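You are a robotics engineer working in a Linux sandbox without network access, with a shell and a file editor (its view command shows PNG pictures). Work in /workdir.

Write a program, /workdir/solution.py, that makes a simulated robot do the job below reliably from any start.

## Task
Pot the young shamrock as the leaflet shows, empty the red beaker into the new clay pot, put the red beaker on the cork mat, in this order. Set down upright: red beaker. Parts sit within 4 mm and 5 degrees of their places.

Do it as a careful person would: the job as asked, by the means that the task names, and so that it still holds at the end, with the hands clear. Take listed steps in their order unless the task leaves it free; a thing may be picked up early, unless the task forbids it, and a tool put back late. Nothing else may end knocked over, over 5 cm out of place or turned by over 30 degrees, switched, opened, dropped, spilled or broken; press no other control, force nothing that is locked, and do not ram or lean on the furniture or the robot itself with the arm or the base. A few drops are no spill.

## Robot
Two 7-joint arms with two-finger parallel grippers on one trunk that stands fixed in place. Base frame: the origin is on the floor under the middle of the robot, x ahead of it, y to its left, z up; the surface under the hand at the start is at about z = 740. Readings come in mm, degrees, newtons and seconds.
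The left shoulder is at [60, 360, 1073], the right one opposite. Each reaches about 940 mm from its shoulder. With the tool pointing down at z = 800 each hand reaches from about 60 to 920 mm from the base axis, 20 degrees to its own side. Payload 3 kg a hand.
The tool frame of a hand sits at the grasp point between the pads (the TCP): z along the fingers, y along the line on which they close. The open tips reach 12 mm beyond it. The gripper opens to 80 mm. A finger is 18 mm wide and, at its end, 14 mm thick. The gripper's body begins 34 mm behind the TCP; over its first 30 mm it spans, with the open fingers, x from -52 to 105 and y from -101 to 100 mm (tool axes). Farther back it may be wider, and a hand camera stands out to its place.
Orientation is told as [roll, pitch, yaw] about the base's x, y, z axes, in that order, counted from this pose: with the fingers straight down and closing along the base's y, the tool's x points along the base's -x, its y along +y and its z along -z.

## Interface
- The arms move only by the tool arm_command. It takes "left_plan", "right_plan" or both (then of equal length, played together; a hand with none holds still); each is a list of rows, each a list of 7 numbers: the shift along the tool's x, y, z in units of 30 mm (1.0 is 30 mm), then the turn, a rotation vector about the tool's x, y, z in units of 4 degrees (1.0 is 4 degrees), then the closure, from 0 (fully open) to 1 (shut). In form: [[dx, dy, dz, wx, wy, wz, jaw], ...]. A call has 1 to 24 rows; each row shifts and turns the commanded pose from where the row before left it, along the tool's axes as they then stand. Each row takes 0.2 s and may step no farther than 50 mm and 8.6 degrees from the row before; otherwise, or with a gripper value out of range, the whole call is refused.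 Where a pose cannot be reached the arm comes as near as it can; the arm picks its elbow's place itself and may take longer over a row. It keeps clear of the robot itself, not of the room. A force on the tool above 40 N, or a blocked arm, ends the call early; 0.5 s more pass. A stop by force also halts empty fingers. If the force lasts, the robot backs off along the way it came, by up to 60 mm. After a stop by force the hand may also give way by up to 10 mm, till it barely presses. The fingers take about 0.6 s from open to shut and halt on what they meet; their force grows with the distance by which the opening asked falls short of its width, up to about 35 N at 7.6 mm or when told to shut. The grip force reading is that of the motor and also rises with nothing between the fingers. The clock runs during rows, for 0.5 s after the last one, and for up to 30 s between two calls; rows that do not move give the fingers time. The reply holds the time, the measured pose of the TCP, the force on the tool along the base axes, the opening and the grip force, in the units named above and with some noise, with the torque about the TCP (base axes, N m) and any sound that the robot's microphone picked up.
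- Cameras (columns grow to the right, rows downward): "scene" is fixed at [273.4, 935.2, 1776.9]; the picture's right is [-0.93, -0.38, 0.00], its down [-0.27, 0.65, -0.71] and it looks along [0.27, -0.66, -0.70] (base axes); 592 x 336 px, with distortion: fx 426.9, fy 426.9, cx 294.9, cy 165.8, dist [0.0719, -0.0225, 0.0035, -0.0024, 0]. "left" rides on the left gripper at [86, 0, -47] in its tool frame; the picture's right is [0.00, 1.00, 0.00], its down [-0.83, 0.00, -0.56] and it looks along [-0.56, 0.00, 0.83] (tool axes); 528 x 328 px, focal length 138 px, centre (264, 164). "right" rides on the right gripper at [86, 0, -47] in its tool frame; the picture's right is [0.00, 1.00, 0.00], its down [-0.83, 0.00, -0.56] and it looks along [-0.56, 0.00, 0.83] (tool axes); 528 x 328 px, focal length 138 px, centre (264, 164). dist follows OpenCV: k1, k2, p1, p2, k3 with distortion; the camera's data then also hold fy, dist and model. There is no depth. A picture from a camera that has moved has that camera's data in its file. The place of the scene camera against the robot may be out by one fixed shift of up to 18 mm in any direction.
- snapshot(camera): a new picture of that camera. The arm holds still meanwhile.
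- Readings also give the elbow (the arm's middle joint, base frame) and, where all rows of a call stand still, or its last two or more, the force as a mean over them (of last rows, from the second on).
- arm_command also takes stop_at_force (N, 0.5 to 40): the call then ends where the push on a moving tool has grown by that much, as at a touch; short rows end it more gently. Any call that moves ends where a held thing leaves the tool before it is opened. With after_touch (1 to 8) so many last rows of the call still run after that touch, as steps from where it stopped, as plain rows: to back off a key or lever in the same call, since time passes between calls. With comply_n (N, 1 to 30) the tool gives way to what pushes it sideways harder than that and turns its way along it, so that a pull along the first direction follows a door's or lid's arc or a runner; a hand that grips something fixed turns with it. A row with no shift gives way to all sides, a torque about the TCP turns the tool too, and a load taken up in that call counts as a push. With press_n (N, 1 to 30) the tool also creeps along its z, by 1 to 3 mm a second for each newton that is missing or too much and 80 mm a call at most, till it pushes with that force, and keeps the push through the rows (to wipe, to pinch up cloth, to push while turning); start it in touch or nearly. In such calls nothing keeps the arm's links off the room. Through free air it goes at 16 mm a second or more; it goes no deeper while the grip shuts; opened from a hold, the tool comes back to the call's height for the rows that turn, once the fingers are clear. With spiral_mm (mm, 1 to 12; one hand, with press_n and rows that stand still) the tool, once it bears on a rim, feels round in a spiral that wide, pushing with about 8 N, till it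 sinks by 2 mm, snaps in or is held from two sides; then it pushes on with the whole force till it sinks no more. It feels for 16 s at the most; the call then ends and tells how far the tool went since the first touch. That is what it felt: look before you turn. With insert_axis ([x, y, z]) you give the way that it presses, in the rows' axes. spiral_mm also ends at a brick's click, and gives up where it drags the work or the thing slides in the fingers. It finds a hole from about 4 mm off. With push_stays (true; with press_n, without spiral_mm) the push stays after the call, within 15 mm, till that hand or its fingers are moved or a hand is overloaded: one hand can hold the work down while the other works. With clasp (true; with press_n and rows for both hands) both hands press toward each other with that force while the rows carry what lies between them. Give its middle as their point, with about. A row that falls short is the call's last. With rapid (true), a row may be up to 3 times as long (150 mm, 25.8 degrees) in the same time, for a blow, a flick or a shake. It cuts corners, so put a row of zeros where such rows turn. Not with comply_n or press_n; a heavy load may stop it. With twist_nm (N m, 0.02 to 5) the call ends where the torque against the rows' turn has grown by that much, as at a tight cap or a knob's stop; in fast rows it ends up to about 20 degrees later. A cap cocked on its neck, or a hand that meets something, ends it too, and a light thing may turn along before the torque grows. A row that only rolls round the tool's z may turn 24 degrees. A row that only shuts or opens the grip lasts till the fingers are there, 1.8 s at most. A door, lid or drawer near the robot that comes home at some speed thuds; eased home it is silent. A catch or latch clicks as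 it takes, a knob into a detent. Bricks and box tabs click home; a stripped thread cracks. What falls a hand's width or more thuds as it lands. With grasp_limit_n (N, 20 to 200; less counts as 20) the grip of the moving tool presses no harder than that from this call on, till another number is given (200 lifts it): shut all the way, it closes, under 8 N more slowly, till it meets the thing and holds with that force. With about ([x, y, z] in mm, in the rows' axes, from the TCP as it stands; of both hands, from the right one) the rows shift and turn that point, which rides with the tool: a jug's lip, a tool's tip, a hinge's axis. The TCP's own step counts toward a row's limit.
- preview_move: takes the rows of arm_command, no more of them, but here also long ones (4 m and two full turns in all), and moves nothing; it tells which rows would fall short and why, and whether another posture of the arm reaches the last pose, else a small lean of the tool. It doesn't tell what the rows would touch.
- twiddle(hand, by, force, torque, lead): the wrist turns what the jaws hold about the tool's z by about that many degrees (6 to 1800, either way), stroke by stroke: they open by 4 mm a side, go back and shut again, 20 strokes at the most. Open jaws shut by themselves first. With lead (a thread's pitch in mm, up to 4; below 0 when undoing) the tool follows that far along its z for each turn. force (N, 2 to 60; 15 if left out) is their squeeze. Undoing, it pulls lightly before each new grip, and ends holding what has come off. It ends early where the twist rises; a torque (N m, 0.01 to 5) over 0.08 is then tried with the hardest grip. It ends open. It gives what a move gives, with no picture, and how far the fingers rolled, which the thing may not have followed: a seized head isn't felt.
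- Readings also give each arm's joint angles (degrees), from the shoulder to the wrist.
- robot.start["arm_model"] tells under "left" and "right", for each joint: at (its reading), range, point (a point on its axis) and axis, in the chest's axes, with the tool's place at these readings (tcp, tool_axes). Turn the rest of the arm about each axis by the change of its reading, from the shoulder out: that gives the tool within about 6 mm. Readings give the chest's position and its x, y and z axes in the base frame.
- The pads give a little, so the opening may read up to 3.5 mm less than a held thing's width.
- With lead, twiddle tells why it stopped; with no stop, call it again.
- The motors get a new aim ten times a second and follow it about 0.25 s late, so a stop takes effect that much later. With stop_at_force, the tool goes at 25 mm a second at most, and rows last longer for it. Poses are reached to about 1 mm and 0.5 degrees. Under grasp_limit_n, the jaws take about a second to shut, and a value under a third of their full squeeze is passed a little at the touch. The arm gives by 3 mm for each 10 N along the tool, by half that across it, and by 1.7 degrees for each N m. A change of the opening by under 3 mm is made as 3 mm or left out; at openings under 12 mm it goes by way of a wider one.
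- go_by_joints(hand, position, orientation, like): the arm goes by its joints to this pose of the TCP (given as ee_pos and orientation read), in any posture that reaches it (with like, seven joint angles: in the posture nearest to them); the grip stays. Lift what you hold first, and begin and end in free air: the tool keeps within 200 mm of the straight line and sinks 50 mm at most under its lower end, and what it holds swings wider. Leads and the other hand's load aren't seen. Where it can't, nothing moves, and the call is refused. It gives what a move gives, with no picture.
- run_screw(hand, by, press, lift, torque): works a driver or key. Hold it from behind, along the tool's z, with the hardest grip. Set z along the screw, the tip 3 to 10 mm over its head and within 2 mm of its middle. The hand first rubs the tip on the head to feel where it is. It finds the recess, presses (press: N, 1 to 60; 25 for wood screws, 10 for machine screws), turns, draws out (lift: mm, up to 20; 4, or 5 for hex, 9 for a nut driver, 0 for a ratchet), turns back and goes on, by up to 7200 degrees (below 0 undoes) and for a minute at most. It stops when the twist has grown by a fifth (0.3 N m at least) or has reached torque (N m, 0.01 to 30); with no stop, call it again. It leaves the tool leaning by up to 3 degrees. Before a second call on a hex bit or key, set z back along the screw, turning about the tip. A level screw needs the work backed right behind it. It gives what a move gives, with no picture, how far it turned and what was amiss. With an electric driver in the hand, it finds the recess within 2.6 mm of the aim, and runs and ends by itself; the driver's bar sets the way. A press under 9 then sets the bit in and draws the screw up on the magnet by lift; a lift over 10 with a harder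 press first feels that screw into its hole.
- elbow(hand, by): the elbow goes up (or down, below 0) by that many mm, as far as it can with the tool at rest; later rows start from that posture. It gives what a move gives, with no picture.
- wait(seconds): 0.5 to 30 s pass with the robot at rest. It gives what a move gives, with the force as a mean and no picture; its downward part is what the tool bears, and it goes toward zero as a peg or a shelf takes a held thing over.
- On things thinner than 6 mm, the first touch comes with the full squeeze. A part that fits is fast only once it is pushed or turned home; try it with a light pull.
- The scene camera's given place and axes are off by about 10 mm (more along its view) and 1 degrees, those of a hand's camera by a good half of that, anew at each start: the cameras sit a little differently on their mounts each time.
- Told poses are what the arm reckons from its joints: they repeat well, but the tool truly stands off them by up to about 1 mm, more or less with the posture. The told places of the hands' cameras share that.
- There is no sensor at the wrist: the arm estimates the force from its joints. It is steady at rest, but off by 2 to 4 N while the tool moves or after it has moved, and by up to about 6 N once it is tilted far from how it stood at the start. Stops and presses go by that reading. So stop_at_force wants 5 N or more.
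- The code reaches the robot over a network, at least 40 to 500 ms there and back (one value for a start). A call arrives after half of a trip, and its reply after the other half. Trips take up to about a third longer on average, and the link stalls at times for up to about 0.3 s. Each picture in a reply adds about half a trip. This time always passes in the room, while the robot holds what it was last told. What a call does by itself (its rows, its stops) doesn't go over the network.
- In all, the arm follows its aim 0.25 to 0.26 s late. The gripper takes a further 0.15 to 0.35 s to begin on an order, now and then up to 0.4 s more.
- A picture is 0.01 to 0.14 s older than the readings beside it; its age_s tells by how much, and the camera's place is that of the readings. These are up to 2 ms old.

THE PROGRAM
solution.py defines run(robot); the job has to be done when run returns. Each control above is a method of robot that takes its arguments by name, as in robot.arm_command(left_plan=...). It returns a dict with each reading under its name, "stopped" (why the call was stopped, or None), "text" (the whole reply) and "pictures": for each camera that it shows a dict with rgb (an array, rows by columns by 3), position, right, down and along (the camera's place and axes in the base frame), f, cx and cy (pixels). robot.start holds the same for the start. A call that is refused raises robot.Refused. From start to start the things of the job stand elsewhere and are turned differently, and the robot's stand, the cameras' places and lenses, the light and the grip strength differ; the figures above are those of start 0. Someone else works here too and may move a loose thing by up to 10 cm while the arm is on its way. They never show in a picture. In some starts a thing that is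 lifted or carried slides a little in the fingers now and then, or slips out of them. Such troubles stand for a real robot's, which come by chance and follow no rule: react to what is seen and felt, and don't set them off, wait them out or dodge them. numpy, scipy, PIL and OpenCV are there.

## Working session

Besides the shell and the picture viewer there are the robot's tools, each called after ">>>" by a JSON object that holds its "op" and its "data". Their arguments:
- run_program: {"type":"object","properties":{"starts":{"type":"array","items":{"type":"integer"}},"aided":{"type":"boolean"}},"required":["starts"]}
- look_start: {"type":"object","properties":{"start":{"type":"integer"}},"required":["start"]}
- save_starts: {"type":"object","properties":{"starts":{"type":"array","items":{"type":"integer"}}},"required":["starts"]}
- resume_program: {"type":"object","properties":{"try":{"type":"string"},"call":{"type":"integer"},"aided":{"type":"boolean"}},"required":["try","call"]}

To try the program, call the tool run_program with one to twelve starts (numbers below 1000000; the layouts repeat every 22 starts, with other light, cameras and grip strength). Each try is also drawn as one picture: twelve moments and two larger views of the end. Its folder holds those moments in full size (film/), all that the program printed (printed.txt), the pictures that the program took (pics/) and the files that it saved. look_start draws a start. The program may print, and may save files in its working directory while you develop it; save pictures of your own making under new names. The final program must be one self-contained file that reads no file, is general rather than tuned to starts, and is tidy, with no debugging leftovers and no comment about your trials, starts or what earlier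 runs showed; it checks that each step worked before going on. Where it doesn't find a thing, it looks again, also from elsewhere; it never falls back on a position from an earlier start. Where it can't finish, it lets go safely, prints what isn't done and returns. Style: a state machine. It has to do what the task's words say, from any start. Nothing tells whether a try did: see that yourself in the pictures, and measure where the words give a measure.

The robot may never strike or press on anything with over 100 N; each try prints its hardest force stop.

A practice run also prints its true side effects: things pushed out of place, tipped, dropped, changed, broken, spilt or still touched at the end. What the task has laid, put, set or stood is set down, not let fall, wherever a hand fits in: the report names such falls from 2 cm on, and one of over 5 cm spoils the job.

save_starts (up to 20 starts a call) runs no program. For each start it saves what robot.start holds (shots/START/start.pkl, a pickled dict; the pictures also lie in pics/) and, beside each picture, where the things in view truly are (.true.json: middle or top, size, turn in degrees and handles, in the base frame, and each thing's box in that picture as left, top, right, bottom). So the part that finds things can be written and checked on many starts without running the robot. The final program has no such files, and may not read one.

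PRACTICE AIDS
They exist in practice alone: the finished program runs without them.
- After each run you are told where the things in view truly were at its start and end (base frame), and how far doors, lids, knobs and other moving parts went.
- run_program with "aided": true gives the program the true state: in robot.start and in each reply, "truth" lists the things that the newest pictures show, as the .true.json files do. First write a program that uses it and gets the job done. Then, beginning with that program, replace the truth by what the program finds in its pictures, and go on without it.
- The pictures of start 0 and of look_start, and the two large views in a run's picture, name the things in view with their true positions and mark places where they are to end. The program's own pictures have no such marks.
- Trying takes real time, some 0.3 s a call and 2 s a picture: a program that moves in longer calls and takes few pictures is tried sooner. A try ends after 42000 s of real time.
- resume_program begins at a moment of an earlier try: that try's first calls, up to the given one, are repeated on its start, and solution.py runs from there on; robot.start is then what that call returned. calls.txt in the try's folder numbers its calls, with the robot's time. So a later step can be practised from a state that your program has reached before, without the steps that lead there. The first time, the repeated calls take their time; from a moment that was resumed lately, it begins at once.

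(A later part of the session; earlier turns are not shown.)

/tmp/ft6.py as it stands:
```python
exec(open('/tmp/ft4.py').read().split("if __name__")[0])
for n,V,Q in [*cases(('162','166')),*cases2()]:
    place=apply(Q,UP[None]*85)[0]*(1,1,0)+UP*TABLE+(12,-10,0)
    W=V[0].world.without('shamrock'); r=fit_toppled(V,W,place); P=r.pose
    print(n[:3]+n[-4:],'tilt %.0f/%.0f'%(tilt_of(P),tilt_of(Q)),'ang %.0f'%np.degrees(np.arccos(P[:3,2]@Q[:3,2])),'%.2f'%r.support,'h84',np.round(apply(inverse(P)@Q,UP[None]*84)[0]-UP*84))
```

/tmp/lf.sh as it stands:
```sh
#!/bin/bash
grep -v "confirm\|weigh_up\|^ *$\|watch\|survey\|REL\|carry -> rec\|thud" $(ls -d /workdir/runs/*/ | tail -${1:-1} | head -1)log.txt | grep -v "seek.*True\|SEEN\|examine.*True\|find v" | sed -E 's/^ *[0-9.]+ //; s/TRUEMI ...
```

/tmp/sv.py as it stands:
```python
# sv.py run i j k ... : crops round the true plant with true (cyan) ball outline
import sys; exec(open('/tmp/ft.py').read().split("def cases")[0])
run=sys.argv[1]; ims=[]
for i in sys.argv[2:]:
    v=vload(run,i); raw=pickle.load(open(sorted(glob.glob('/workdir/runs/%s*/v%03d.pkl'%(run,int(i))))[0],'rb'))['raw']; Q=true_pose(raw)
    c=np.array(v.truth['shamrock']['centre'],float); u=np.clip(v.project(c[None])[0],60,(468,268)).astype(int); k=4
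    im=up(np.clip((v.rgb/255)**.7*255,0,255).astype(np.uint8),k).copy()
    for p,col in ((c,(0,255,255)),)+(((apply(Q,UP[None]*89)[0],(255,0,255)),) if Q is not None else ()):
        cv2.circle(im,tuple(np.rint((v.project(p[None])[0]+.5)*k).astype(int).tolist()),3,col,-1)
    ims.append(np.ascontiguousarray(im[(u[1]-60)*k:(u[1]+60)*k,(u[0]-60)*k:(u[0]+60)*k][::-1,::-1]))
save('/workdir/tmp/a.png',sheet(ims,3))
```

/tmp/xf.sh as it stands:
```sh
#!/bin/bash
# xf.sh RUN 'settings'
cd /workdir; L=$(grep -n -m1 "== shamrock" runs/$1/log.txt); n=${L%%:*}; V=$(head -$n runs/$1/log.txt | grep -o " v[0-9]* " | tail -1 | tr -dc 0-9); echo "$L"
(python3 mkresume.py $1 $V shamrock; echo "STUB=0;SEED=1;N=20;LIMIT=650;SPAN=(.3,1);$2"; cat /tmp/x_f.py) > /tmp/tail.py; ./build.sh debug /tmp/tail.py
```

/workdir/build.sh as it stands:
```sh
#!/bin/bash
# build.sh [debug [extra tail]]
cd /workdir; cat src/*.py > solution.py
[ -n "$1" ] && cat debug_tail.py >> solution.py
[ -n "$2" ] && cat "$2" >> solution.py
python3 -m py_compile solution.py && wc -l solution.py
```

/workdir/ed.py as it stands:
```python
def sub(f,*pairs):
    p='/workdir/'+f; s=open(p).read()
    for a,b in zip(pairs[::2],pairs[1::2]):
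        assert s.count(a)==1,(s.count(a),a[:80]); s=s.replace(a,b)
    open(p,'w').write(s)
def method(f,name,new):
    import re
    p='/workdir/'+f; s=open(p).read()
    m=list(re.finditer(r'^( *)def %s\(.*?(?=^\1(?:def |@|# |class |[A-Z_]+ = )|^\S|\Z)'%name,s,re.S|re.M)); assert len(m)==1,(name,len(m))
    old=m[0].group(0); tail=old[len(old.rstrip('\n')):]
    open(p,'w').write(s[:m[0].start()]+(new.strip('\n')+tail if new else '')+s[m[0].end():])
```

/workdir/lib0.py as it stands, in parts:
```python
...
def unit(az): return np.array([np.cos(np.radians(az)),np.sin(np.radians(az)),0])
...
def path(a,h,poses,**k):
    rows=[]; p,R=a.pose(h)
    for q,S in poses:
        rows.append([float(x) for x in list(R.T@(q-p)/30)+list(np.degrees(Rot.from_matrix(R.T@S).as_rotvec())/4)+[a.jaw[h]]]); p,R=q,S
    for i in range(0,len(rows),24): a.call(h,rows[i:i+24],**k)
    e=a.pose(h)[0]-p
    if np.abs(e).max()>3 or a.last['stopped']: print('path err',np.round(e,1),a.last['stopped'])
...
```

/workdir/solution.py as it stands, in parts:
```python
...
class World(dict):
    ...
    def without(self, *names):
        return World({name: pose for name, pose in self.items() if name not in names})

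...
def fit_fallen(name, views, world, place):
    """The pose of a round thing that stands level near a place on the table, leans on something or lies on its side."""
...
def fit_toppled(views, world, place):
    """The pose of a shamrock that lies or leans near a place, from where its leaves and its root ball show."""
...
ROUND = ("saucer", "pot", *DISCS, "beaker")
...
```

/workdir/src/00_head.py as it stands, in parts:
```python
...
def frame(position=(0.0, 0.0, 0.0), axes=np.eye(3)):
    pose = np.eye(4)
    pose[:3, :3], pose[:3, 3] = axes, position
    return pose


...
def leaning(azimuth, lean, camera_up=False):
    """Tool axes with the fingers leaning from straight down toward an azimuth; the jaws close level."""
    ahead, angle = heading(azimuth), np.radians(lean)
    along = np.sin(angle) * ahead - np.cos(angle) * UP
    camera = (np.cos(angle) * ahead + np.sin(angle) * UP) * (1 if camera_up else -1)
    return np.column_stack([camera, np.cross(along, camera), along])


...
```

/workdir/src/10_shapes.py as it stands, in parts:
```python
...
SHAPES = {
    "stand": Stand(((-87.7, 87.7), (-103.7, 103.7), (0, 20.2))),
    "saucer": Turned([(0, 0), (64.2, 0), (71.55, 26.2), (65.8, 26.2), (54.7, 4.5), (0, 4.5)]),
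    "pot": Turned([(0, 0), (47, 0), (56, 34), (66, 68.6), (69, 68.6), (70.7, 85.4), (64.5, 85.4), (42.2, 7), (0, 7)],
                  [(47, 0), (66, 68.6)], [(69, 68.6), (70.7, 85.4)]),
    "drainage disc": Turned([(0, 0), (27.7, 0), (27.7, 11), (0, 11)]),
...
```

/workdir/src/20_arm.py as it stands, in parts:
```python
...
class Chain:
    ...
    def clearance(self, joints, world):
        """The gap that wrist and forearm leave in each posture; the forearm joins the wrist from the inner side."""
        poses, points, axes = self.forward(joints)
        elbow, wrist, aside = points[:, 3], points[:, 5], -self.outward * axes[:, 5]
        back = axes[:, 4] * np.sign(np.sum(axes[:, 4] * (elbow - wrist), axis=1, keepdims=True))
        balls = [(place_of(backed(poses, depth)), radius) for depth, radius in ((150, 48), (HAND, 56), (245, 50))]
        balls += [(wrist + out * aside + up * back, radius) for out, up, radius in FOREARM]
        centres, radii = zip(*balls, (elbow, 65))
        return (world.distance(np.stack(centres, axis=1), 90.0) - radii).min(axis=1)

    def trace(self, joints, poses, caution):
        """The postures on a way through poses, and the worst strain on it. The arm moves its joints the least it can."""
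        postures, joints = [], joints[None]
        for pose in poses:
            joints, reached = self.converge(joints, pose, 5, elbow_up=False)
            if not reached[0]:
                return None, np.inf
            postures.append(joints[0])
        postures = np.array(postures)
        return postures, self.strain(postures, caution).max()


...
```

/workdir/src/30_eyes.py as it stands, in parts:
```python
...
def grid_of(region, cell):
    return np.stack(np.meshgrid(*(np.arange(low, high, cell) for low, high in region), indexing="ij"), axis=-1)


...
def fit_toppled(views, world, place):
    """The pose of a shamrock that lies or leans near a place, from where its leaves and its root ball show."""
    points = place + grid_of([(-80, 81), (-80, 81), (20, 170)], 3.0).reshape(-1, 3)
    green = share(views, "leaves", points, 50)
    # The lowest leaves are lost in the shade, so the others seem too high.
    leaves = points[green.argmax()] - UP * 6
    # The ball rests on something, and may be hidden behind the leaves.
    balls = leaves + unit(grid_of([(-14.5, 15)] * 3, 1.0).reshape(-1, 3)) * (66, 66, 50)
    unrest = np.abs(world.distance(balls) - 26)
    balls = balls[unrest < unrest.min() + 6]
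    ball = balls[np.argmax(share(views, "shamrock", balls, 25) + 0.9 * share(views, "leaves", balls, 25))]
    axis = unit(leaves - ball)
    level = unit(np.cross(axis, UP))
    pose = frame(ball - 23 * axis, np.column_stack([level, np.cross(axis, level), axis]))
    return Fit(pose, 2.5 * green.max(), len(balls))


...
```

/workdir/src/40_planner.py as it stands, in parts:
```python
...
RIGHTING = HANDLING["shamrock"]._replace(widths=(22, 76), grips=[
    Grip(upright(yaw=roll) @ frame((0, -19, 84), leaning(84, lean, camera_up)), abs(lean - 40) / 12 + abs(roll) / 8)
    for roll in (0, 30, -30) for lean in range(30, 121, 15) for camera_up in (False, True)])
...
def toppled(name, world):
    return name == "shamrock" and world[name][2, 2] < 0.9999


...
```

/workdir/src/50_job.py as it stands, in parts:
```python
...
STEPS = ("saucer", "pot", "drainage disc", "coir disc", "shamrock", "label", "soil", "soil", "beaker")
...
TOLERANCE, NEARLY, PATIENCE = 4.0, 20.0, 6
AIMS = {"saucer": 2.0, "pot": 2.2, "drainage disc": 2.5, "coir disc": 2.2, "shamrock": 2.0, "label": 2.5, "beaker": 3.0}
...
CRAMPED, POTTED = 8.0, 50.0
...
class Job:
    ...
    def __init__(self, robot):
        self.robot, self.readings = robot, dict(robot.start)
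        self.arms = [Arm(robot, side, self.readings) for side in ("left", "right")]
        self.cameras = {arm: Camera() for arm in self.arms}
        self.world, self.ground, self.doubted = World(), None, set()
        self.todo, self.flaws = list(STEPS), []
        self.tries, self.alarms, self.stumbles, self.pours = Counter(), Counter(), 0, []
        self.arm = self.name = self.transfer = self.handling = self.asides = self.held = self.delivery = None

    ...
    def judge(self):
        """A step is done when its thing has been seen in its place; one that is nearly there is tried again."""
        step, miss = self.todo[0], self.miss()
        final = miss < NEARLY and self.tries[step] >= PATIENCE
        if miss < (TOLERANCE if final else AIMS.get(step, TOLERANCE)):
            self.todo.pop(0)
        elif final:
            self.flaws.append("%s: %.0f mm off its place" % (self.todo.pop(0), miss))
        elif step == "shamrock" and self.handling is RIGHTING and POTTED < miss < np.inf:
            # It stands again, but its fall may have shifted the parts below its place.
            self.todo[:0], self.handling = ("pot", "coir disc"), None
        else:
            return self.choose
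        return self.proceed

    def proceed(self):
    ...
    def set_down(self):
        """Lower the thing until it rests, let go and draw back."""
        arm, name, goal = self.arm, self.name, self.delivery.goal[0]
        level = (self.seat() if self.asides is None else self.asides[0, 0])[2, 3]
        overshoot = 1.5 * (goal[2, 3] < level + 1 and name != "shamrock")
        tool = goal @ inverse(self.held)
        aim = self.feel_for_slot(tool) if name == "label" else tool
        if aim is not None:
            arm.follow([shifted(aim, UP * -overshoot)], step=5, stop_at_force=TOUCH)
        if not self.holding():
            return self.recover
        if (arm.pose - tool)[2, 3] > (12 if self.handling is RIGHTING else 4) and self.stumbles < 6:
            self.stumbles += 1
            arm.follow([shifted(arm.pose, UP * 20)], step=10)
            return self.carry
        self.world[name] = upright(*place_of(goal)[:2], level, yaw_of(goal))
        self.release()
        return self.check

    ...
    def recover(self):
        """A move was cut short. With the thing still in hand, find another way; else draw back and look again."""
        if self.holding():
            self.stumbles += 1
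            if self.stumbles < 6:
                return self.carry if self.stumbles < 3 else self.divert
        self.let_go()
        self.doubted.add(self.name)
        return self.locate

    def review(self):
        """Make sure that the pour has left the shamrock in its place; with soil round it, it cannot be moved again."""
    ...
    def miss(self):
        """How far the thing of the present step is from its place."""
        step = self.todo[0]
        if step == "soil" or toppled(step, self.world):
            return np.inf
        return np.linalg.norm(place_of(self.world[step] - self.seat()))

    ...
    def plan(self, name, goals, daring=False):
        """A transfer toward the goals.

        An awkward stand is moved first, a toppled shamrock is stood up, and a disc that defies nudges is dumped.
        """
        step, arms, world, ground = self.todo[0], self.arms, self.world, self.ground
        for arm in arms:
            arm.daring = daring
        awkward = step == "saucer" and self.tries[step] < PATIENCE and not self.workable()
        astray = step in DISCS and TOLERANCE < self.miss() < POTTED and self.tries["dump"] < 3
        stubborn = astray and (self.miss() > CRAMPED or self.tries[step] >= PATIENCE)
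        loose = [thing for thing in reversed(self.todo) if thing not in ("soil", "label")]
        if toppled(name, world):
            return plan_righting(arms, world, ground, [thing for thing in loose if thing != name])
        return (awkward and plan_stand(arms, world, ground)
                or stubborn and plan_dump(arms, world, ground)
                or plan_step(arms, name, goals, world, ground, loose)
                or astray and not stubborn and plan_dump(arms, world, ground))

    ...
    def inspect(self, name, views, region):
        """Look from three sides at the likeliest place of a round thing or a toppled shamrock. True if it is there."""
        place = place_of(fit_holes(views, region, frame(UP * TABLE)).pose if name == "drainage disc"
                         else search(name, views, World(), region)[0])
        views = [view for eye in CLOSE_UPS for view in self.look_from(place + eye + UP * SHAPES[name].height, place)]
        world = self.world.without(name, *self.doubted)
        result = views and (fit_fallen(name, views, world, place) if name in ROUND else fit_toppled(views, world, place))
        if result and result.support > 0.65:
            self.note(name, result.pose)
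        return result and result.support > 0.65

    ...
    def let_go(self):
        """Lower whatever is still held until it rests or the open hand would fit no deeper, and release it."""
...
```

```bash
/tmp/lf.sh | grep -v "MOVED S\|examine"
```

```text
#0 choose == S: S right grip0 cost4  
#15 grasp open 32.6 -> carry
#21 SLIP f0.98 from z856 went 13 [787.0, -99.0, 807.0] (2.5,-14.0) z784 tilt0
#21 set_down -> recover goal z784 (2.5,-14.0) z784 tilt0 
#33 choose == S: S right grip0 cost2  
#48 grasp open 37.4 -> carry
#55 set_down -> check goal z784 (-1.6,-2.8) z784 tilt0 
#60 choose == S: S right grip0 cost2  
#72 grasp open 37.4 -> carry
#79 set_down -> check goal z784 (0.8,-0.8) z784 tilt0 
#81 choose == S: S right grip0 cost2  
#93 grasp open 37.0 -> carry
#100 set_down -> check goal z784 (-0.1,-1.1) z784 tilt0 
#114 grasp open 35.1 -> carry
#121 set_down -> check goal z740 (173.7,41.9) z740 tilt0 
#126 choose == S: S right grip0 cost3  
#138 grasp open 34.0 -> carry
#142    MOVED coir disc [798.0, -102.0, 777.0] [-1.  4.  0.] yaw 0.0 tilt 0
#144 SLIP f0.97 from z853 went 11 [801.0, -90.0, 807.0] (-10.8,-4.0) z784 tilt0
#144 set_down -> recover goal z784 (-10.8,-4.0) z784 tilt0 
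#153 choose == S: S right grip0 cost3  
#168 grasp open 34.8 -> carry
#177 set_down -> check goal z784 (-1.4,-0.5) z784 tilt0 
#191 grasp open 34.8 -> carry
#198 set_down -> check goal z740 (174.3,43.2) z740 tilt0 
#200 choose == S: S right grip0 cost3  
#212 grasp open 34.8 -> carry
#215 SLIP f0.53 from z865 went 97 [724.0, -252.0, 767.0] (167.8,-20.9) z728 tilt80
#230 inspect v72 INSPECT S True s1.34/3440 e(-2.6,3.5,-6.9 y5 t74/80) 
#230 choose == S: S left grip103 cost5 ASIDE [ 780. -280.  740.] (10s cpu)
#249 grasp open 40.3 -> carry
#254    STOP the force on the tool changed by as much as was asked; the c
#259 set_down -> check goal z740 (-15.2,-222.7) z740 tilt0 
#265 choose == coir disc: S right grip0 cost2 ASIDE [600.   0. 740.] 
#279 grasp open 35.5 -> carry
#288 set_down -> check goal z740 (-28.8,-223.4) z740 tilt0 
#293 choose == coir disc: S right grip0 cost2 ASIDE [580.  60. 740.] 
#305 grasp open 34.8 -> carry
#312 set_down -> check goal z740 (-76.1,-262.9) z740 tilt0 
#317 choose == coir disc: label right grip8 cost9  
#330 grasp open 55.1 -> carry
#336    MOVED coir disc [797.0, -98.0, 777.0] [ 4. -4.  0.] yaw -2.0 tilt 0
#338 NUDGE coir disc (-2.5,-6.3) z771 tilt0 > TRUEMISS (0.5,0.1) z771 tilt0 way 6.2 az 69 divert TRUEMISS (-1.4,-0.5) z7
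#344 DABS 1 [-0.4 -0.1] tilt 0
#347 set_down -> check goal z747 (105.6,-62.4) z747 tilt0 
#351 choose == S: S right grip0 cost3  
#366 grasp open 34.8 -> carry
#369 SLIP f0.54 from z866 went 75 [642.0, -41.0, 769.0] (-2.4,-170.1) z735 tilt74
#385 inspect v115 INSPECT S True s1.22/4660 e(7.5,-6.2,2.4 y170 t67/74) 
#385 choose == S: S right grip114 cost11 ASIDE [580.  40. 740.] 
#397 grasp open 21.8 -> recover
#415 inspect v125 INSPECT S True s0.82/3264 e(7.2,-1.9,1.0 y173 t78/80) 
#415 choose == S: S right grip102 cost8 ASIDE [580.  40. 740.] 
#427    STOP the held thing left the tool; the commanded pose is now the
#429 grasp open 19.6 -> recover
#446 inspect v137 INSPECT S True s0.87/3843 e(6.8,-0.7,0.9 y172 t77/78) 
#446 choose == S: S right grip102 cost5 ASIDE [580.  40. 740.] 
#458 grasp open 17.0 -> recover
#478 inspect v148 INSPECT S True s0.85/3908 e(6.2,-3.4,4.3 y169 t79/80) 
#478 choose == S: S right grip102 cost4 ASIDE [580.  40. 740.] (14s cpu)
#491    STOP the held thing left the tool; the commanded pose is now the
#491 grasp open 22.2 -> recover
#508 inspect v159 INSPECT S True s0.78/3099 e(3.0,-2.7,4.7 y176 t92/80) 
#508 choose == S: S right grip105 cost7 ASIDE [580.  40. 740.] (12s cpu)
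#520    STOP the force on the tool changed by as much as was asked; the 
#520 approach -> recover 
#536 inspect v169 INSPECT S True s0.79/3135 e(1.2,-2.8,3.8 y177 t87/79) 
#536 choose == S: S right grip102 cost6 ASIDE [580.  40. 740.] (13s cpu)
#543    STOP the force on the tool changed by as much as was asked; the 
#543 approach -> recover 
#556 inspect v178 INSPECT S True s0.80/3043 e(-0.1,-2.9,1.7 y176 t85/78) 
#556 choose == S: S right grip102 cost6 ASIDE [580.  40. 740.] (12s cpu)
#565    STOP the force on the tool changed by as much as was asked; the 
#565 approach -> recover 
#578 inspect v188 INSPECT S True s0.79/3013 e(3.8,1.4,2.2 y172 t86/78) 
#578 choose == S: S right grip102 cost6 ASIDE [580.  40. 740.] (12s cpu)
#587    STOP the force on the tool changed by as much as was asked; the 
#587 approach -> recover 
#600 inspect v198 INSPECT S True s0.81/2987 e(-1.0,-1.5,3.1 y177 t87/79) 
#600 choose == S: S right grip102 cost6 ASIDE [580.  40. 740.] (13s cpu)
#609    STOP the force on the tool changed by as much as was asked; the 
#609 approach -> recover 
#622 inspect v208 INSPECT S True s0.79/3003 e(3.5,-2.7,-2.5 y174 t81/79) 
#622 choose == S: S right grip102 cost5 ASIDE [580.  40. 740.] (13s cpu)
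#634    STOP the held thing left the tool; the commanded pose is now the
#636 grasp open 18.5 -> recover
#651 inspect v219 INSPECT S False s0.03/2724 e(-79.6,404.0,734.8 y-43 t97/80) 
#683 inspect v232 INSPECT S False s0.05/27000 e(95.8,773.9,866.2 y-24 t117/80) 
#683 seek v232 S False e(171.1,166.5,736.0 y-27 t0/80) 
#685 END todo ['S', 'label', 'soil', 'soil', 'beaker'] [] sauc (1.8,-0.5) z746 tilt0 pot (-1.4,-0.5) z752 tilt0 drai (-0
```

```bash
cd /workdir && grep "MOVED sham\|#397\|#429\|#458" runs/171*/log.txt | awk -F'#' '$2+0>385' | cut -c1-190 | head -24; python3 /tmp/sv.py 171_ 114 118 119 124 129 130 136 140 141
```

```text
1020.8 #397 grasp open 21.8 -> recover intool [ 25.1 -32.7   4.4] 
1022.1 #398    MOVED shamrock [612.0, -33.0, 769.0] [-27. -28.  -2.] yaw 44.0 tilt 80 arm_command tcp [ 31. -65.  41.] -> [ 31. -65.  41.]
1023.3 #399    MOVED shamrock [585.0, -61.0, 767.0] [-4.  4.  0.] yaw -4.0 tilt 80 arm_command tcp [ 58. -37.  43.] -> [ 58. -37.  43.]
1067.9 #426    MOVED shamrock [580.0, -56.0, 767.0] [1. 3. 1.] yaw -4.0 tilt 78 arm_command tcp [ 62. -18.  34.] -> [ 63. -17.  33.]
1072.5 #429 weigh_up v131 False o19.6 priore(22.2,11.3,2.1 y166 t78/82) s0.39/102 e(35.3,6.6,-19.0 y166 t78/82) 
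1072.5 #429 grasp open 19.6 -> recover intool [ 23.5 -17.   21.8] 
1074.0 #430    MOVED shamrock [552.0, -66.0, 787.0] [-11.   6. -19.] yaw -8.0 tilt 78 arm_command tcp [89. -8. 34.] -> [89. -8. 34.]
1121.4 #458 grasp open 17.0 -> recover intool [19.7 17.8  9.7] 
1282.8 #543    MOVED shamrock [522.0, -26.0, 768.0] [-1.  3.  0.] yaw -2.0 tilt 78 arm_command tcp [ 55. -55.  42.] -> [ 47. -47.  31.]
1357.5 #587    MOVED shamrock [520.0, -23.0, 768.0] [0. 3. 0.] yaw -1.0 tilt 79 arm_command tcp [ 50. -57.  43.] -> [ 43. -49.  31.]
1395.6 #609    MOVED shamrock [520.0, -20.0, 768.0] [-3.  0. -1.] yaw 2.0 tilt 78 arm_command tcp [ 49. -57.  42.] -> [ 42. -50.  32.]
1433.4 #631    MOVED shamrock [517.0, -20.0, 767.0] [-2.  8.  0.] yaw -3.0 tilt 79 arm_command tcp [ 49. -56.  44.] -> [ 43. -46.  28.]
1441.8 #637    MOVED shamrock [479.0, -38.0, 763.0] [-139. -106. -706.] yaw -174.0 tilt 18 arm_command tcp [ 77. -27.  53.] -> [ 77. -27.  53.]
1443.2 #638    MOVED shamrock [340.0, -144.0, 57.0] [-14. -16. -30.] yaw -9.0 tilt 80 arm_command tcp [216.  79. 759.] -> [216.  79. 759.]
```

View /workdir/tmp/a.png

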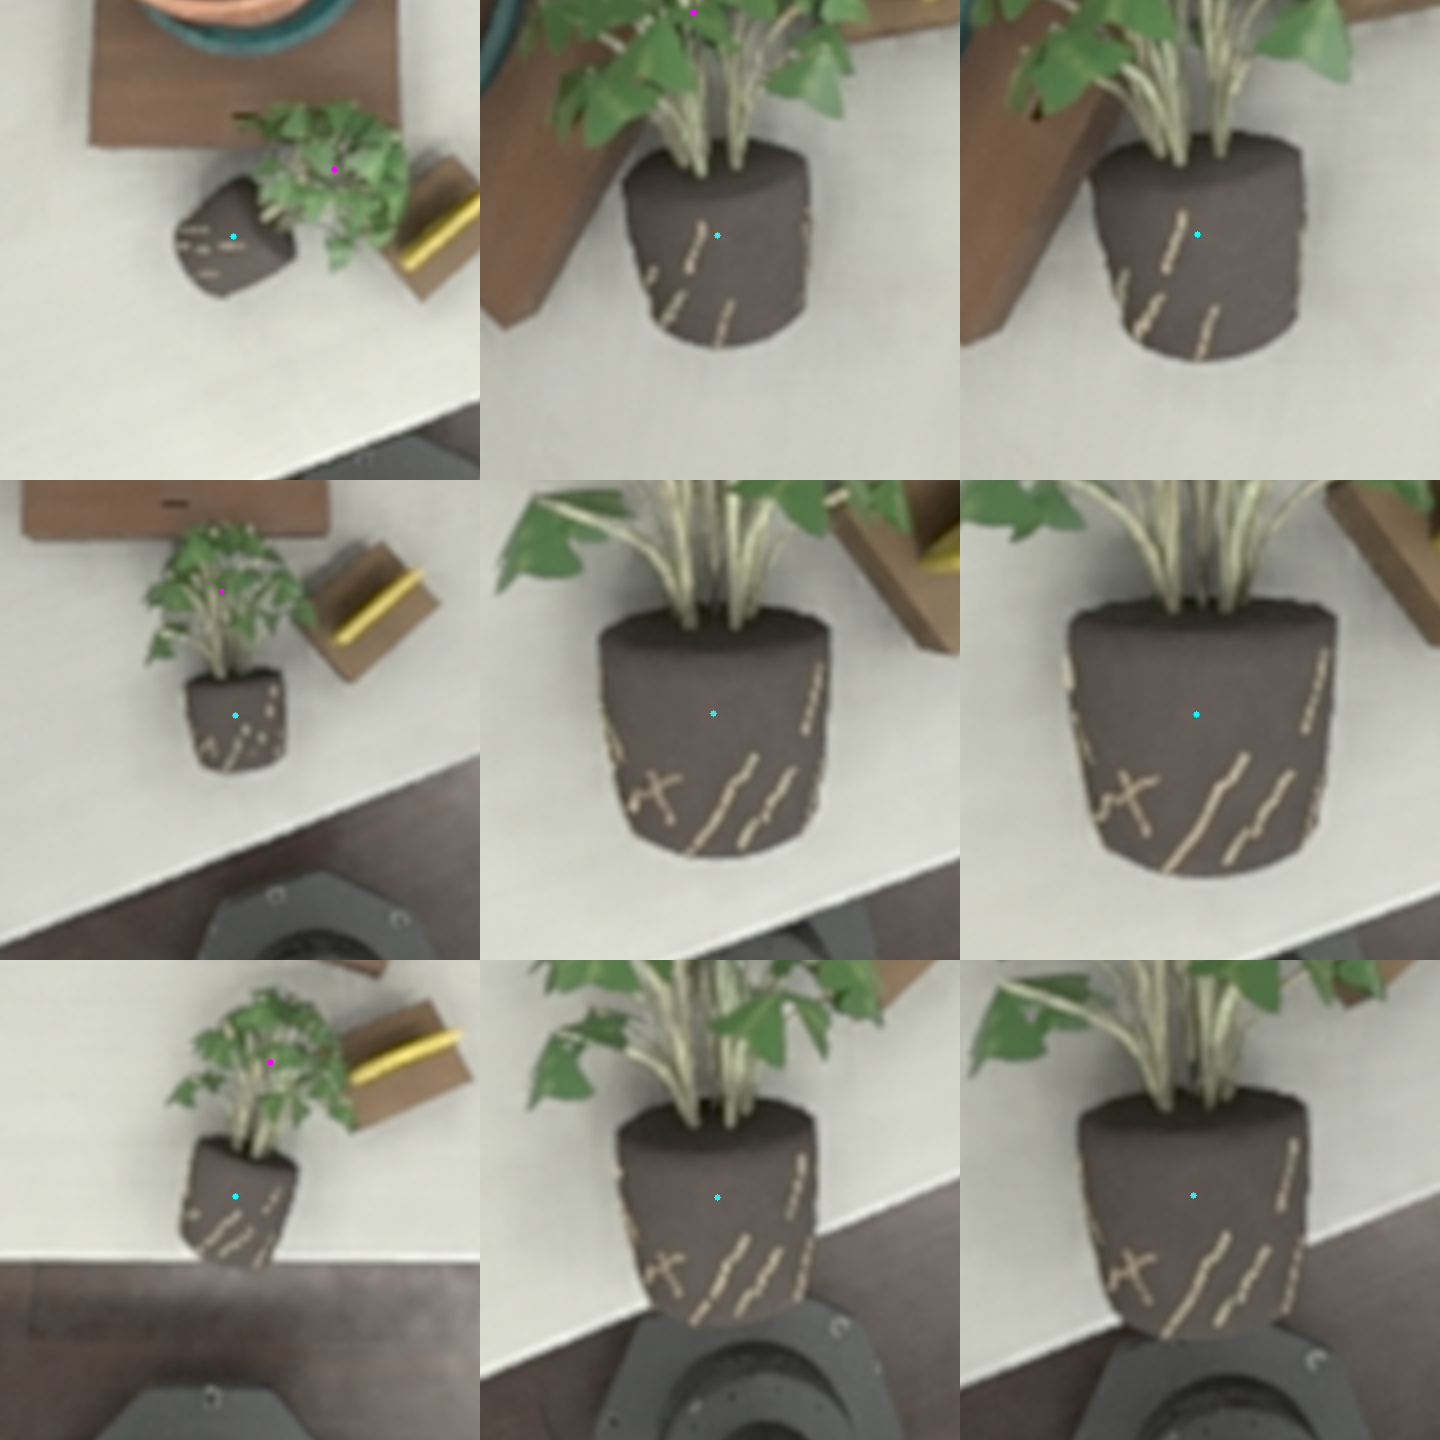

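```bash
cd /workdir && python3 - <<'E'
import sys; sys.path.insert(0,'/workdir')
from ed import *
sub('src/30_eyes.py','''    balls = leaves + unit(grid_of([(-14.5, 15)] * 3, 1.0).reshape(-1, 3)) * (66, 66, 50)
''','''    ways = unit(grid_of([(-14.5, 15)] * 3, 1.0).reshape(-1, 3))
    balls = np.vstack([leaves + ways * (length, length, 50) for length in (66, 70, 74, 78)])
''')
E
python3 /tmp/ft6.py | awk '{printf "%s%s", $0, (NR%2?" || ":"\n")}'
```

```text
16251:7 tilt 75/77 ang 3 1.44 h84 [-4. -5. -1.] || 1621:30 tilt 79/79 ang 1 1.13 h84 [-1. -5.  1.]
1621:47 tilt 73/77 ang 7 1.17 h84 [-0.  7. -4.] || 1621:57 tilt 72/76 ang 8 1.20 h84 [ 3.  6. -3.]
1621:76 tilt 94/30 ang 102 1.15 h84 [  95. -183.  -21.] || 16644:8 tilt 78/76 ang 2 1.08 h84 [ 1. -1.  1.]
16767:8 tilt 22/0 ang 22 1.89 h84 [-0. -8.  5.] || 1677:19 tilt 60/64 ang 4 1.59 h84 [ 3.  5. -1.]
1677:22 tilt 60/64 ang 4 1.58 h84 [ 3.  5. -1.] || 1677:35 tilt 56/64 ang 8 1.59 h84 [ 3.  7. -5.]
1688:16 tilt 54/62 ang 8 1.60 h84 [ 5. 11. -6.] || 1688:35 tilt 45/53 ang 7 1.71 h84 [ 5.  2. -5.]
1688:53 tilt 71/78 ang 7 1.32 h84 [-0. -2. -3.] || 1688:62 tilt 74/76 ang 3 1.36 h84 [-3. -5.  2.]
1688:79 tilt 59/64 ang 5 1.45 h84 [-0. -1. -0.] || 1688:91 tilt 78/76 ang 3 0.98 h84 [ -1. -10.  -2.]
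168:109 tilt 77/80 ang 4 1.22 h84 [ 1. -4. -1.] || 168:115 tilt 79/80 ang 2 1.33 h84 [ 2. -7. -0.]
168:131 tilt 82/81 ang 4 1.32 h84 [-2. -8.  2.] || 168:144 tilt 80/79 ang 2 1.34 h84 [ 1. -7. -0.]
168:157 tilt 80/80 ang 4 1.33 h84 [ 1. -7. -1.] || 1700:71 tilt 23/16 ang 18 2.12 h84 [ 0. -5.  3.]
1700:84 tilt 36/16 ang 20 2.09 h84 [-3. -9.  7.] || 1711:70 tilt 74/80 ang 6 1.36 h84 [ 1. -1. -3.]
171:113 tilt 65/74 ang 13 1.25 h84 [-5.  6. -4.] || 171:123 tilt 78/80 ang 4 0.87 h84 [-3. -2. -5.]
171:135 tilt 77/78 ang 3 0.92 h84 [-2. -2. -5.] || 171:146 tilt 75/80 ang 7 0.90 h84 [-5.  6. -5.]
171:157 tilt 89/80 ang 9 0.80 h84 [ 1. -6. -5.] || 171:167 tilt 91/79 ang 13 0.81 h84 [  5. -10.  -6.]
171:176 tilt 89/79 ang 11 0.82 h84 [ 1. -8. -1.] || 171:186 tilt 89/78 ang 10 0.81 h84 [ 3. -9. -3.]
171:196 tilt 87/79 ang 8 0.82 h84 [-1. -5. -3.] || 171:206 tilt 78/78 ang 2 0.80 h84 [-1. -3. -4.]
```

```bash
cd /workdir && python3 - <<'E'
import sys; sys.path.insert(0,'/workdir')
from ed import *
sub('src/30_eyes.py','ball - 23 * axis','ball - 26 * axis')
sub('src/40_planner.py','frame((0, -19, 84), leaning(84','frame((0, -19, 81), leaning(84')
sub('src/50_job.py','''        elif step == "shamrock" and self.handling is RIGHTING and POTTED < miss < np.inf:
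            # It stands again, but its fall may have shifted the parts below its place.
            self.todo[:0], self.handling = ("pot", "coir disc"), None
''','''        elif self.jolted and POTTED < miss < np.inf:
            self.todo[:0], self.jolted = ("pot", "coir disc"), False
''')
sub('src/50_job.py','''        """A step is done when its thing has been seen in its place; one that is nearly there is tried again."""
''','''        """A step is done when its thing has been seen in its place; one that is nearly there is tried again.

        After the shamrock has fallen on the pot, it is stood aside while the parts below its place are checked.
        """
''')
sub('src/50_job.py','''        if miss < (TOLERANCE if final else AIMS.get(step, TOLERANCE)):
            self.todo.pop(0)
        elif final:
            self.flaws.append("%s: %.0f mm off its place" % (self.todo.pop(0), miss))
        elif self.jolted and POTTED < miss < np.inf:
            self.todo[:0], self.jolted = ("pot", "coir disc"), False
        else:
            return self.choose
        return self.proceed
''','''        if miss < (TOLERANCE if final else AIMS.get(step, TOLERANCE)):
            self.todo.pop(0)
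        elif final:
            self.flaws.append("%s: %.0f mm off its place" % (self.todo.pop(0), miss))
        elif self.jolted and POTTED < miss < np.inf:
            self.todo[:0] = "pot", "coir disc"
        else:
            return self.choose
        self.jolted = False
        return self.proceed
''')
sub('src/50_job.py','''        self.let_go()
        self.doubted.add(self.name)
        return self.locate

    def review''','''        dropped = self.held is not None and self.name == self.todo[0] == "shamrock"
        self.let_go()
        self.jolted |= dropped and self.miss() < 2 * SHAPES["pot"].radius
        self.doubted.add(self.name)
        return self.locate

    def review''')
sub('src/50_job.py','''        self.todo, self.flaws = list(STEPS), []
''','''        self.todo, self.flaws, self.jolted = list(STEPS), [], False
''')
sub('src/50_job.py','''        if toppled(name, world):
            return plan_righting''','''        if self.jolted or toppled(name, world):
            return plan_righting''')
sub('src/50_job.py','''An awkward stand is moved first, a toppled shamrock is stood up, and a disc that defies nudges is dumped.''','''An awkward stand is moved first, a fallen shamrock is stood aside, and a disc that defies nudges is dumped.''')
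E
/tmp/xf.sh 156_start1028 'STUB=0;SEED=3;SPAN=(.25,.9);N=20;LIMIT=700'
```

```text
85:439.4 #193 choose == shamrock: shamrock left grip1 cost5  (0s cpu)
2114 solution.py
```

>>> {"op": "resume_program", "data": {"try": "156_start1028", "call": 193, "aided": true}}

```text
start 1028: the program ran to its end; ended at 1410 s after 520 calls; force stops 0; side effects: none; picture: runs/172_start1028/film.png
truly, at the start (base frame, mm): wooden pot stand middle [788.0, -122.0, 750.0], turned -96.0 degrees; yellow name label middle [641.0, -301.0, 769.0], turned -118.0 degrees; glazed saucer middle [627.0, 153.0, 753.0], turned 59.0 degrees; new clay pot middle [835.0, 89.0, 783.0], turned -17.0 degrees; drainage disc middle [599.0, 312.0, 746.0], turned -96.0 degrees; coir disc middle [852.0, 261.0, 747.0], turned -57.0 degrees; young shamrock middle [611.0, -178.0, 763.0], turned -173.0 degrees; red beaker middle [862.0, -295.0, 810.0], turned -178.0 degrees; cork mat top [736.0, -461.0, 745.0], turned -151.0 degrees; second young leaf tuft middle [615.0, -205.0, 834.0], turned to 0.0 degrees (shut -45.0, open 60.0); third young leaf tuft middle [637.0, -182.0, 838.0], turned to 0.0 degrees (shut -45.0, open 60.0); first young leaf tuft middle [584.0, -189.0, 830.0], turned to 0.0 degrees (shut -45.0, open 60.0); fourth young leaf tuft middle [625.0, -155.0, 836.0], turned to 0.0 degrees (shut -45.0, open 60.0); fifth young leaf tuft middle [593.0, -157.0, 834.0], turned to 0.0 degrees (shut -45.0, open 60.0); little label block middle [641.0, -301.0, 750.0], turned -118.0 degrees; cork mat middle [736.0, -461.0, 743.0], turned -151.0 degrees
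truly, at the end (base frame, mm): wooden pot stand middle [788.0, -122.0, 750.0], turned -96.0 degrees; yellow name label middle [641.0, -302.0, 769.0], turned -119.0 degrees; glazed saucer middle [806.0, -124.0, 759.0], turned 39.0 degrees; new clay pot middle [805.0, -124.0, 795.0], turned -40.0 degrees; coir disc middle [804.0, -125.0, 777.0], turned 3.0 degrees; young shamrock middle [803.0, -125.0, 807.0], turned -152.0 degrees; red beaker middle [862.0, -295.0, 810.0], turned -178.0 degrees; cork mat top [736.0, -461.0, 745.0], turned -151.0 degrees
truly, parts that move: second young leaf tuft turns from -45 (shut) to 60 (open) degrees: 0 at the start, -41.9 to 11.8 on the way, -0.6 at the end; third young leaf tuft turns from -45 (shut) to 60 (open) degrees: 0 at the start, -45 to 2.4 on the way, -0 at the end; first young leaf tuft turns from -45 (shut) to 60 (open) degrees: 0 at the start, -37.6 to 1.6 on the way, -0.7 at the end; fourth young leaf tuft turns from -45 (shut) to 60 (open) degrees: 0 at the start, -45 to 0.7 on the way, -0.3 at the end; fifth young leaf tuft turns from -45 (shut) to 60 (open) degrees: 0 at the start, -30.6 to 1 on the way, -0.6 at the end
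```

```bash
/tmp/lf.sh | grep -v "MOVED S\|examine\|grip[0-7] \|goal z784"
```

```text
#17 grasp open 34.9 -> carry
#20 SLIP f0.40 from z864 went 56 [631.0, -171.0, 763.0] (65.1,-167.0) z740 tilt0
#50 grasp open 34.2 -> carry
#51    MOVED drainage disc [804.0, -125.0, 765.0] [-3.  0.  0.] yaw 0.0 tilt 0
#53 SLIP f0.60 from z865 went 26 [707.0, -143.0, 785.0] (29.4,-94.4) z761 tilt1
#72 inspect v20 INSPECT S True s1.96/16952 e(4.3,-5.2,-2.7 y-94 t8/1) 
#72 choose == S: S right grip131 cost8 ASIDE [600. -80. 740.] 
#82    MOVED pot [803.0, -123.0, 795.0] [2. 3. 0.] yaw -3.0 tilt 0
#82    MOVED drainage disc [803.0, -123.0, 765.0] [2. 2. 0.] yaw -2.0 tilt 0
#82    MOVED coir disc [804.0, -123.0, 777.0] [2. 2. 0.] yaw -2.0 tilt 0
#83    STOP the held thing left the tool; the commanded pose is now the
#83 grasp open 42.1 -> recover
#100 inspect v30 INSPECT S True s2.01/16086 e(3.7,-1.0,-1.7 y-136 t8/1) 
#100 choose == S: S right grip131 cost8 ASIDE [600. -80. 740.] 
#110    MOVED pot [805.0, -120.0, 795.0] [-8. -5.  1.] yaw 4.0 tilt 1
#110    MOVED drainage disc [805.0, -121.0, 765.0] [-8. -3.  1.] yaw 5.0 tilt 1
#110    MOVED coir disc [806.0, -121.0, 777.0] [-9. -3.  1.] yaw 5.0 tilt 1
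#111    MOVED pot [797.0, -125.0, 796.0] [ 3. -1.  0.] yaw 1.0 tilt 2
#111 grasp open 43.9 -> recover
#112    MOVED pot [800.0, -126.0, 796.0] [ 4. -1. -1.] yaw 1.0 tilt 0
#112    MOVED drainage disc [798.0, -126.0, 767.0] [ 5. -1. -2.] yaw 0.0 tilt 0
#112    MOVED coir disc [799.0, -125.0, 779.0] [ 5. -1. -2.] yaw 0.0 tilt 0
#120 set_down -> check goal z740 (4.6,-184.4) z740 tilt0 
#134 grasp open 5.8 -> carry
#135    MOVED drainage disc [801.0, -127.0, 787.0] [ 1.  6. 32.] yaw 0.0 tilt 0
#135    MOVED coir disc [801.0, -127.0, 800.0] [ 1.  6. 32.] yaw 0.0 tilt 0
#137    MOVED drainage disc [802.0, -121.0, 819.0] [ 1. -3.  0.] yaw 0.0 tilt 0
#137    MOVED coir disc [803.0, -121.0, 832.0] [ 1. -3.  0.] yaw 0.0 tilt 0
#140 set_down -> check goal z752 (0.3,0.1) z752 tilt0 
#157 grasp open 55.4 -> carry
#165    MOVED coir disc [804.0, -122.0, 777.0] [-1. -3.  0.] yaw 0.0 tilt 0
#167 NUDGE coir disc (-1.7,-0.1) z771 tilt0 > TRUEMISS (1.4,-0.8) z771 tilt0 way 4.0 az -11 divert TRUEMISS (0.3,0.1) z7
#173 DABS 1 [-0.3 -0.1] tilt 0
#176 set_down -> check goal z747 (193.3,-39.0) z747 tilt0 
#200 grasp open 36.7 -> carry
#203 SLIP f0.49 from z859 went 103 [616.0, -98.0, 763.0] (-5.9,-189.6) z740 tilt0
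#233 grasp open 33.8 -> carry
#236 SLIP f0.64 from z865 went 138 [627.0, -200.0, 769.0] (94.4,-168.0) z726 tilt72
#251 inspect v74 INSPECT S True s1.16/15930 e(-0.4,6.0,1.5 y-158 t72/72) 
#251 choose == S: S right grip116 cost10 ASIDE [ 600. -160.  740.] 
#263 grasp open 28.8 -> carry
#270    STOP the force on the tool changed by as much as was asked; the 
#271 set_down -> carry goal z740 (-11.2,-168.0) z753 tilt28 
#275    STOP the force on the tool changed by as much as was asked; the 
#276 set_down -> carry goal z740 (-12.2,-168.1) z753 tilt28 
#280    STOP the force on the tool changed by as much as was asked; the 
#281 set_down -> carry goal z740 (-11.3,-167.0) z752 tilt28 
#285    STOP the force on the tool changed by as much as was asked; the 
#286 set_down -> carry goal z740 (-11.2,-168.0) z753 tilt28 
#290    STOP the force on the tool changed by as much as was asked; the 
#291 set_down -> carry goal z740 (-12.2,-168.1) z753 tilt28 
#295    STOP the force on the tool changed by as much as was asked; the 
#296 set_down -> carry goal z740 (-12.3,-167.1) z752 tilt28 
#300    STOP the force on the tool changed by as much as was asked; the 
#305 set_down -> check goal z740 (-11.4,-156.0) z740 tilt0 
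#329 grasp open 36.0 -> carry
#330    MOVED pot [805.0, -124.0, 795.0] [-3.  1.  0.] yaw 0.0 tilt 0
#330    MOVED drainage disc [804.0, -123.0, 765.0] [-3.  1.  0.] yaw 0.0 tilt 0
#330    MOVED coir disc [804.0, -125.0, 777.0] [-3.  0.  0.] yaw 0.0 tilt 0
#332 SLIP f0.66 from z864 went 122 [662.0, -32.0, 769.0] (-76.3,-150.7) z727 tilt72
#348 inspect v100 INSPECT S True s1.23/18799 e(1.8,-3.3,3.3 y-146 t68/72) 
#348 choose == S: S left grip103 cost4 ASIDE [600. -40. 740.] (11s cpu)
#365 grasp open 36.4 -> carry
#374    STOP the force on the tool changed by as much as was asked; the c
#375 set_down -> carry goal z740 (-70.9,-212.5) z756 tilt17 
#379    STOP the force on the tool changed by as much as was asked; the c
#380 set_down -> carry goal z740 (-70.9,-212.5) z756 tilt17 
#384    STOP the force on the tool changed by as much as was asked; the c
#385 set_down -> carry goal z740 (-69.9,-212.4) z756 tilt17 
#389    STOP the force on the tool changed by as much as was asked; the c
#390 set_down -> carry goal z740 (-70.6,-214.5) z756 tilt17 
#394    STOP the force on the tool changed by as much as was asked; the c
#395 set_down -> carry goal z740 (-68.8,-213.3) z756 tilt16 
#399    STOP the force on the tool changed by as much as was asked; the c
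#400 set_down -> carry goal z740 (-68.7,-214.3) z756 tilt16 
#404    STOP the force on the tool changed by as much as was asked; the c
#409 set_down -> check goal z740 (-66.2,-218.0) z740 tilt0 
#430    MOVED drainage disc [800.0, -121.0, 765.0] [-8.  6. 13.] yaw 0.0 tilt 10
#430    MOVED coir disc [800.0, -124.0, 777.0] [-7.  5. 13.] yaw 0.0 tilt 10
#431 grasp open 8.3 -> carry
#432    MOVED drainage disc [792.0, -115.0, 778.0] [11. -7. 48.] yaw 345.0 tilt 1
#432    MOVED coir disc [793.0, -119.0, 790.0] [ 9. -6. 49.] yaw -15.0 tilt 1
#435    STOP the force on the tool changed by as much as was asked; the
#437 set_down -> check goal z752 (0.2,1.1) z752 tilt0 
#456 grasp open 34.6 -> carry
#482 grasp open 34.6 -> carry
#506 grasp open 34.6 -> carry
#520 END todo [] [] sauc (0.1,2.1) z746 tilt0 pot (0.2,1.1) z752 tilt0 drai (-0.8,1.0) z759 tilt0 coir (1.3,0.2) z771 ti
```

```bash
cd /workdir && python3 - <<'E'
import sys; sys.path.insert(0,'/workdir')
from ed import *
sub('src/50_job.py','(12 if self.handling is RIGHTING else 4)','(20 if self.handling is RIGHTING else 4)')
sub('src/20_arm.py','''"""The postures on a way through poses, and the worst strain on it. The arm moves its joints the least it can."""''','''"""The postures on a way through poses, with the least motion of the joints, and the worst strain on it."""''')
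sub('src/20_arm.py','''"""The gap that wrist and forearm leave in each posture; the forearm joins the wrist from the inner side."""''','''"""The gap that wrist and forearm leave in each posture; the forearm joins the wrist from within."""''')
sub('src/50_job.py','''        world = self.world.without(name, *self.doubted)
        result = views and (fit_fallen(name, views, world, place) if name in ROUND else fit_toppled(views, world, place))
''','''        rest = self.world.without(name, *self.doubted)
        result = views and (fit_fallen(name, views, rest, place) if name in ROUND else fit_toppled(views, rest, place))
''')
sub('src/50_job.py','''"""Look from three sides at the likeliest place of a round thing or a toppled shamrock. True if it is there."""''','''"""Look from three sides at the likeliest place of a round thing or toppled shamrock. True if it is there."""''')
E
./build.sh; awk 'length>120' solution.py; python3 /tmp/unused.py; mkdir -p tmp/bak173; cp src/* tmp/bak173/; ./build.sh debug; cat /tmp/tl.py | head -20; cat sm.sh lg.sh
```

```text
1924 solution.py
unused in search {'score'}
2043 solution.py
# timeline of an unaided try from its pictures' camera data
import sys,json,glob,re; sys.path.insert(0,'/workdir'); sys.path.insert(0,'/tmp')
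from off import *
run=sys.argv[1]; lo,hi=int(sys.argv[2]),int(sys.argv[3]); prev=0; out=[]
F=iter([f for f in sorted(glob.glob('/workdir/runs/%s/pics/*.json'%run)) if '/000_' not in f])
for l in open('/workdir/runs/%s/calls.txt'%run):
    n,t,_,k=l.split()[:4]; n=int(n); t=float(t)
    if k=='snapshot': f=next(F)
    if lo<=n<=hi:
        if k=='snapshot':
            d=json.load(open(f)); A=np.column_stack([d[k] for k in ('right','down','along')])@CAM.T; p=np.array(d['position'])-A@LENS
            print(' '.join(out),'| #%d %.0fs %s'%(n,t,f.split('/')[-1][:5]),p.round().astype(int),'tilt %.0f'%np.degrees(np.arccos(A[2,0]))); out=[]
        else: out.append('%s%.1f'%({'arm_command':'a','go_by_joints':'J','wait':'W'}.get(k,k),t-prev))
    prev=t
#!/bin/bash
# sm.sh RUN : condensed summary
for d in runs/$1_start*; do echo "== $d"; 
grep -E "choose" $d/log.txt | sed -E 's/.*== ([a-z]{3})[a-z ]*: ([a-z]{3})[a-z ]* (l|r)[a-z]* grip([0-9]+) cost([0-9]+) (A?).*/\1:\2\6/' | sed -E 's/^([a-z]{3}):\1/\1/' | tr '\n' ' '; echo
grep -E "NUDGE|DABS [2-9]|MOVED|->.*(recover|divert)|False|END|Error|left the tool|heard|REFUSED|FAILED" $d/log.txt | grep -vE "MOVED (drainage|coir) disc .* -(1[0-9]|2[0-9]|3[0-9])\.\] yaw" | sed -E 's/TRUEMISS //g; s/ tilt0//g; s/ e\([^)]*\)//g' | cut -c1-${2:-175}
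done
#!/bin/bash
# lg.sh runprefix [extra exclude] [width]: condensed logs
for d in /workdir/runs/$1*; do echo "### $(basename $d)"; grep -v -E "confirm .* True|weigh_up v[0-9]+ True|examine .* True|STOP arm_command stopped in row .*changed by as much|set_down -> check|grasp open .* carry|survey|judge None|REL ${2:+|$2}" $d/log.txt | sed 's/^ *[0-9.]* //; s/TRUEMISS //; s/ (.s cpu)//; s/  */ /g; s/ tilt0//g' | cut -c1-${3:-150}; done
```

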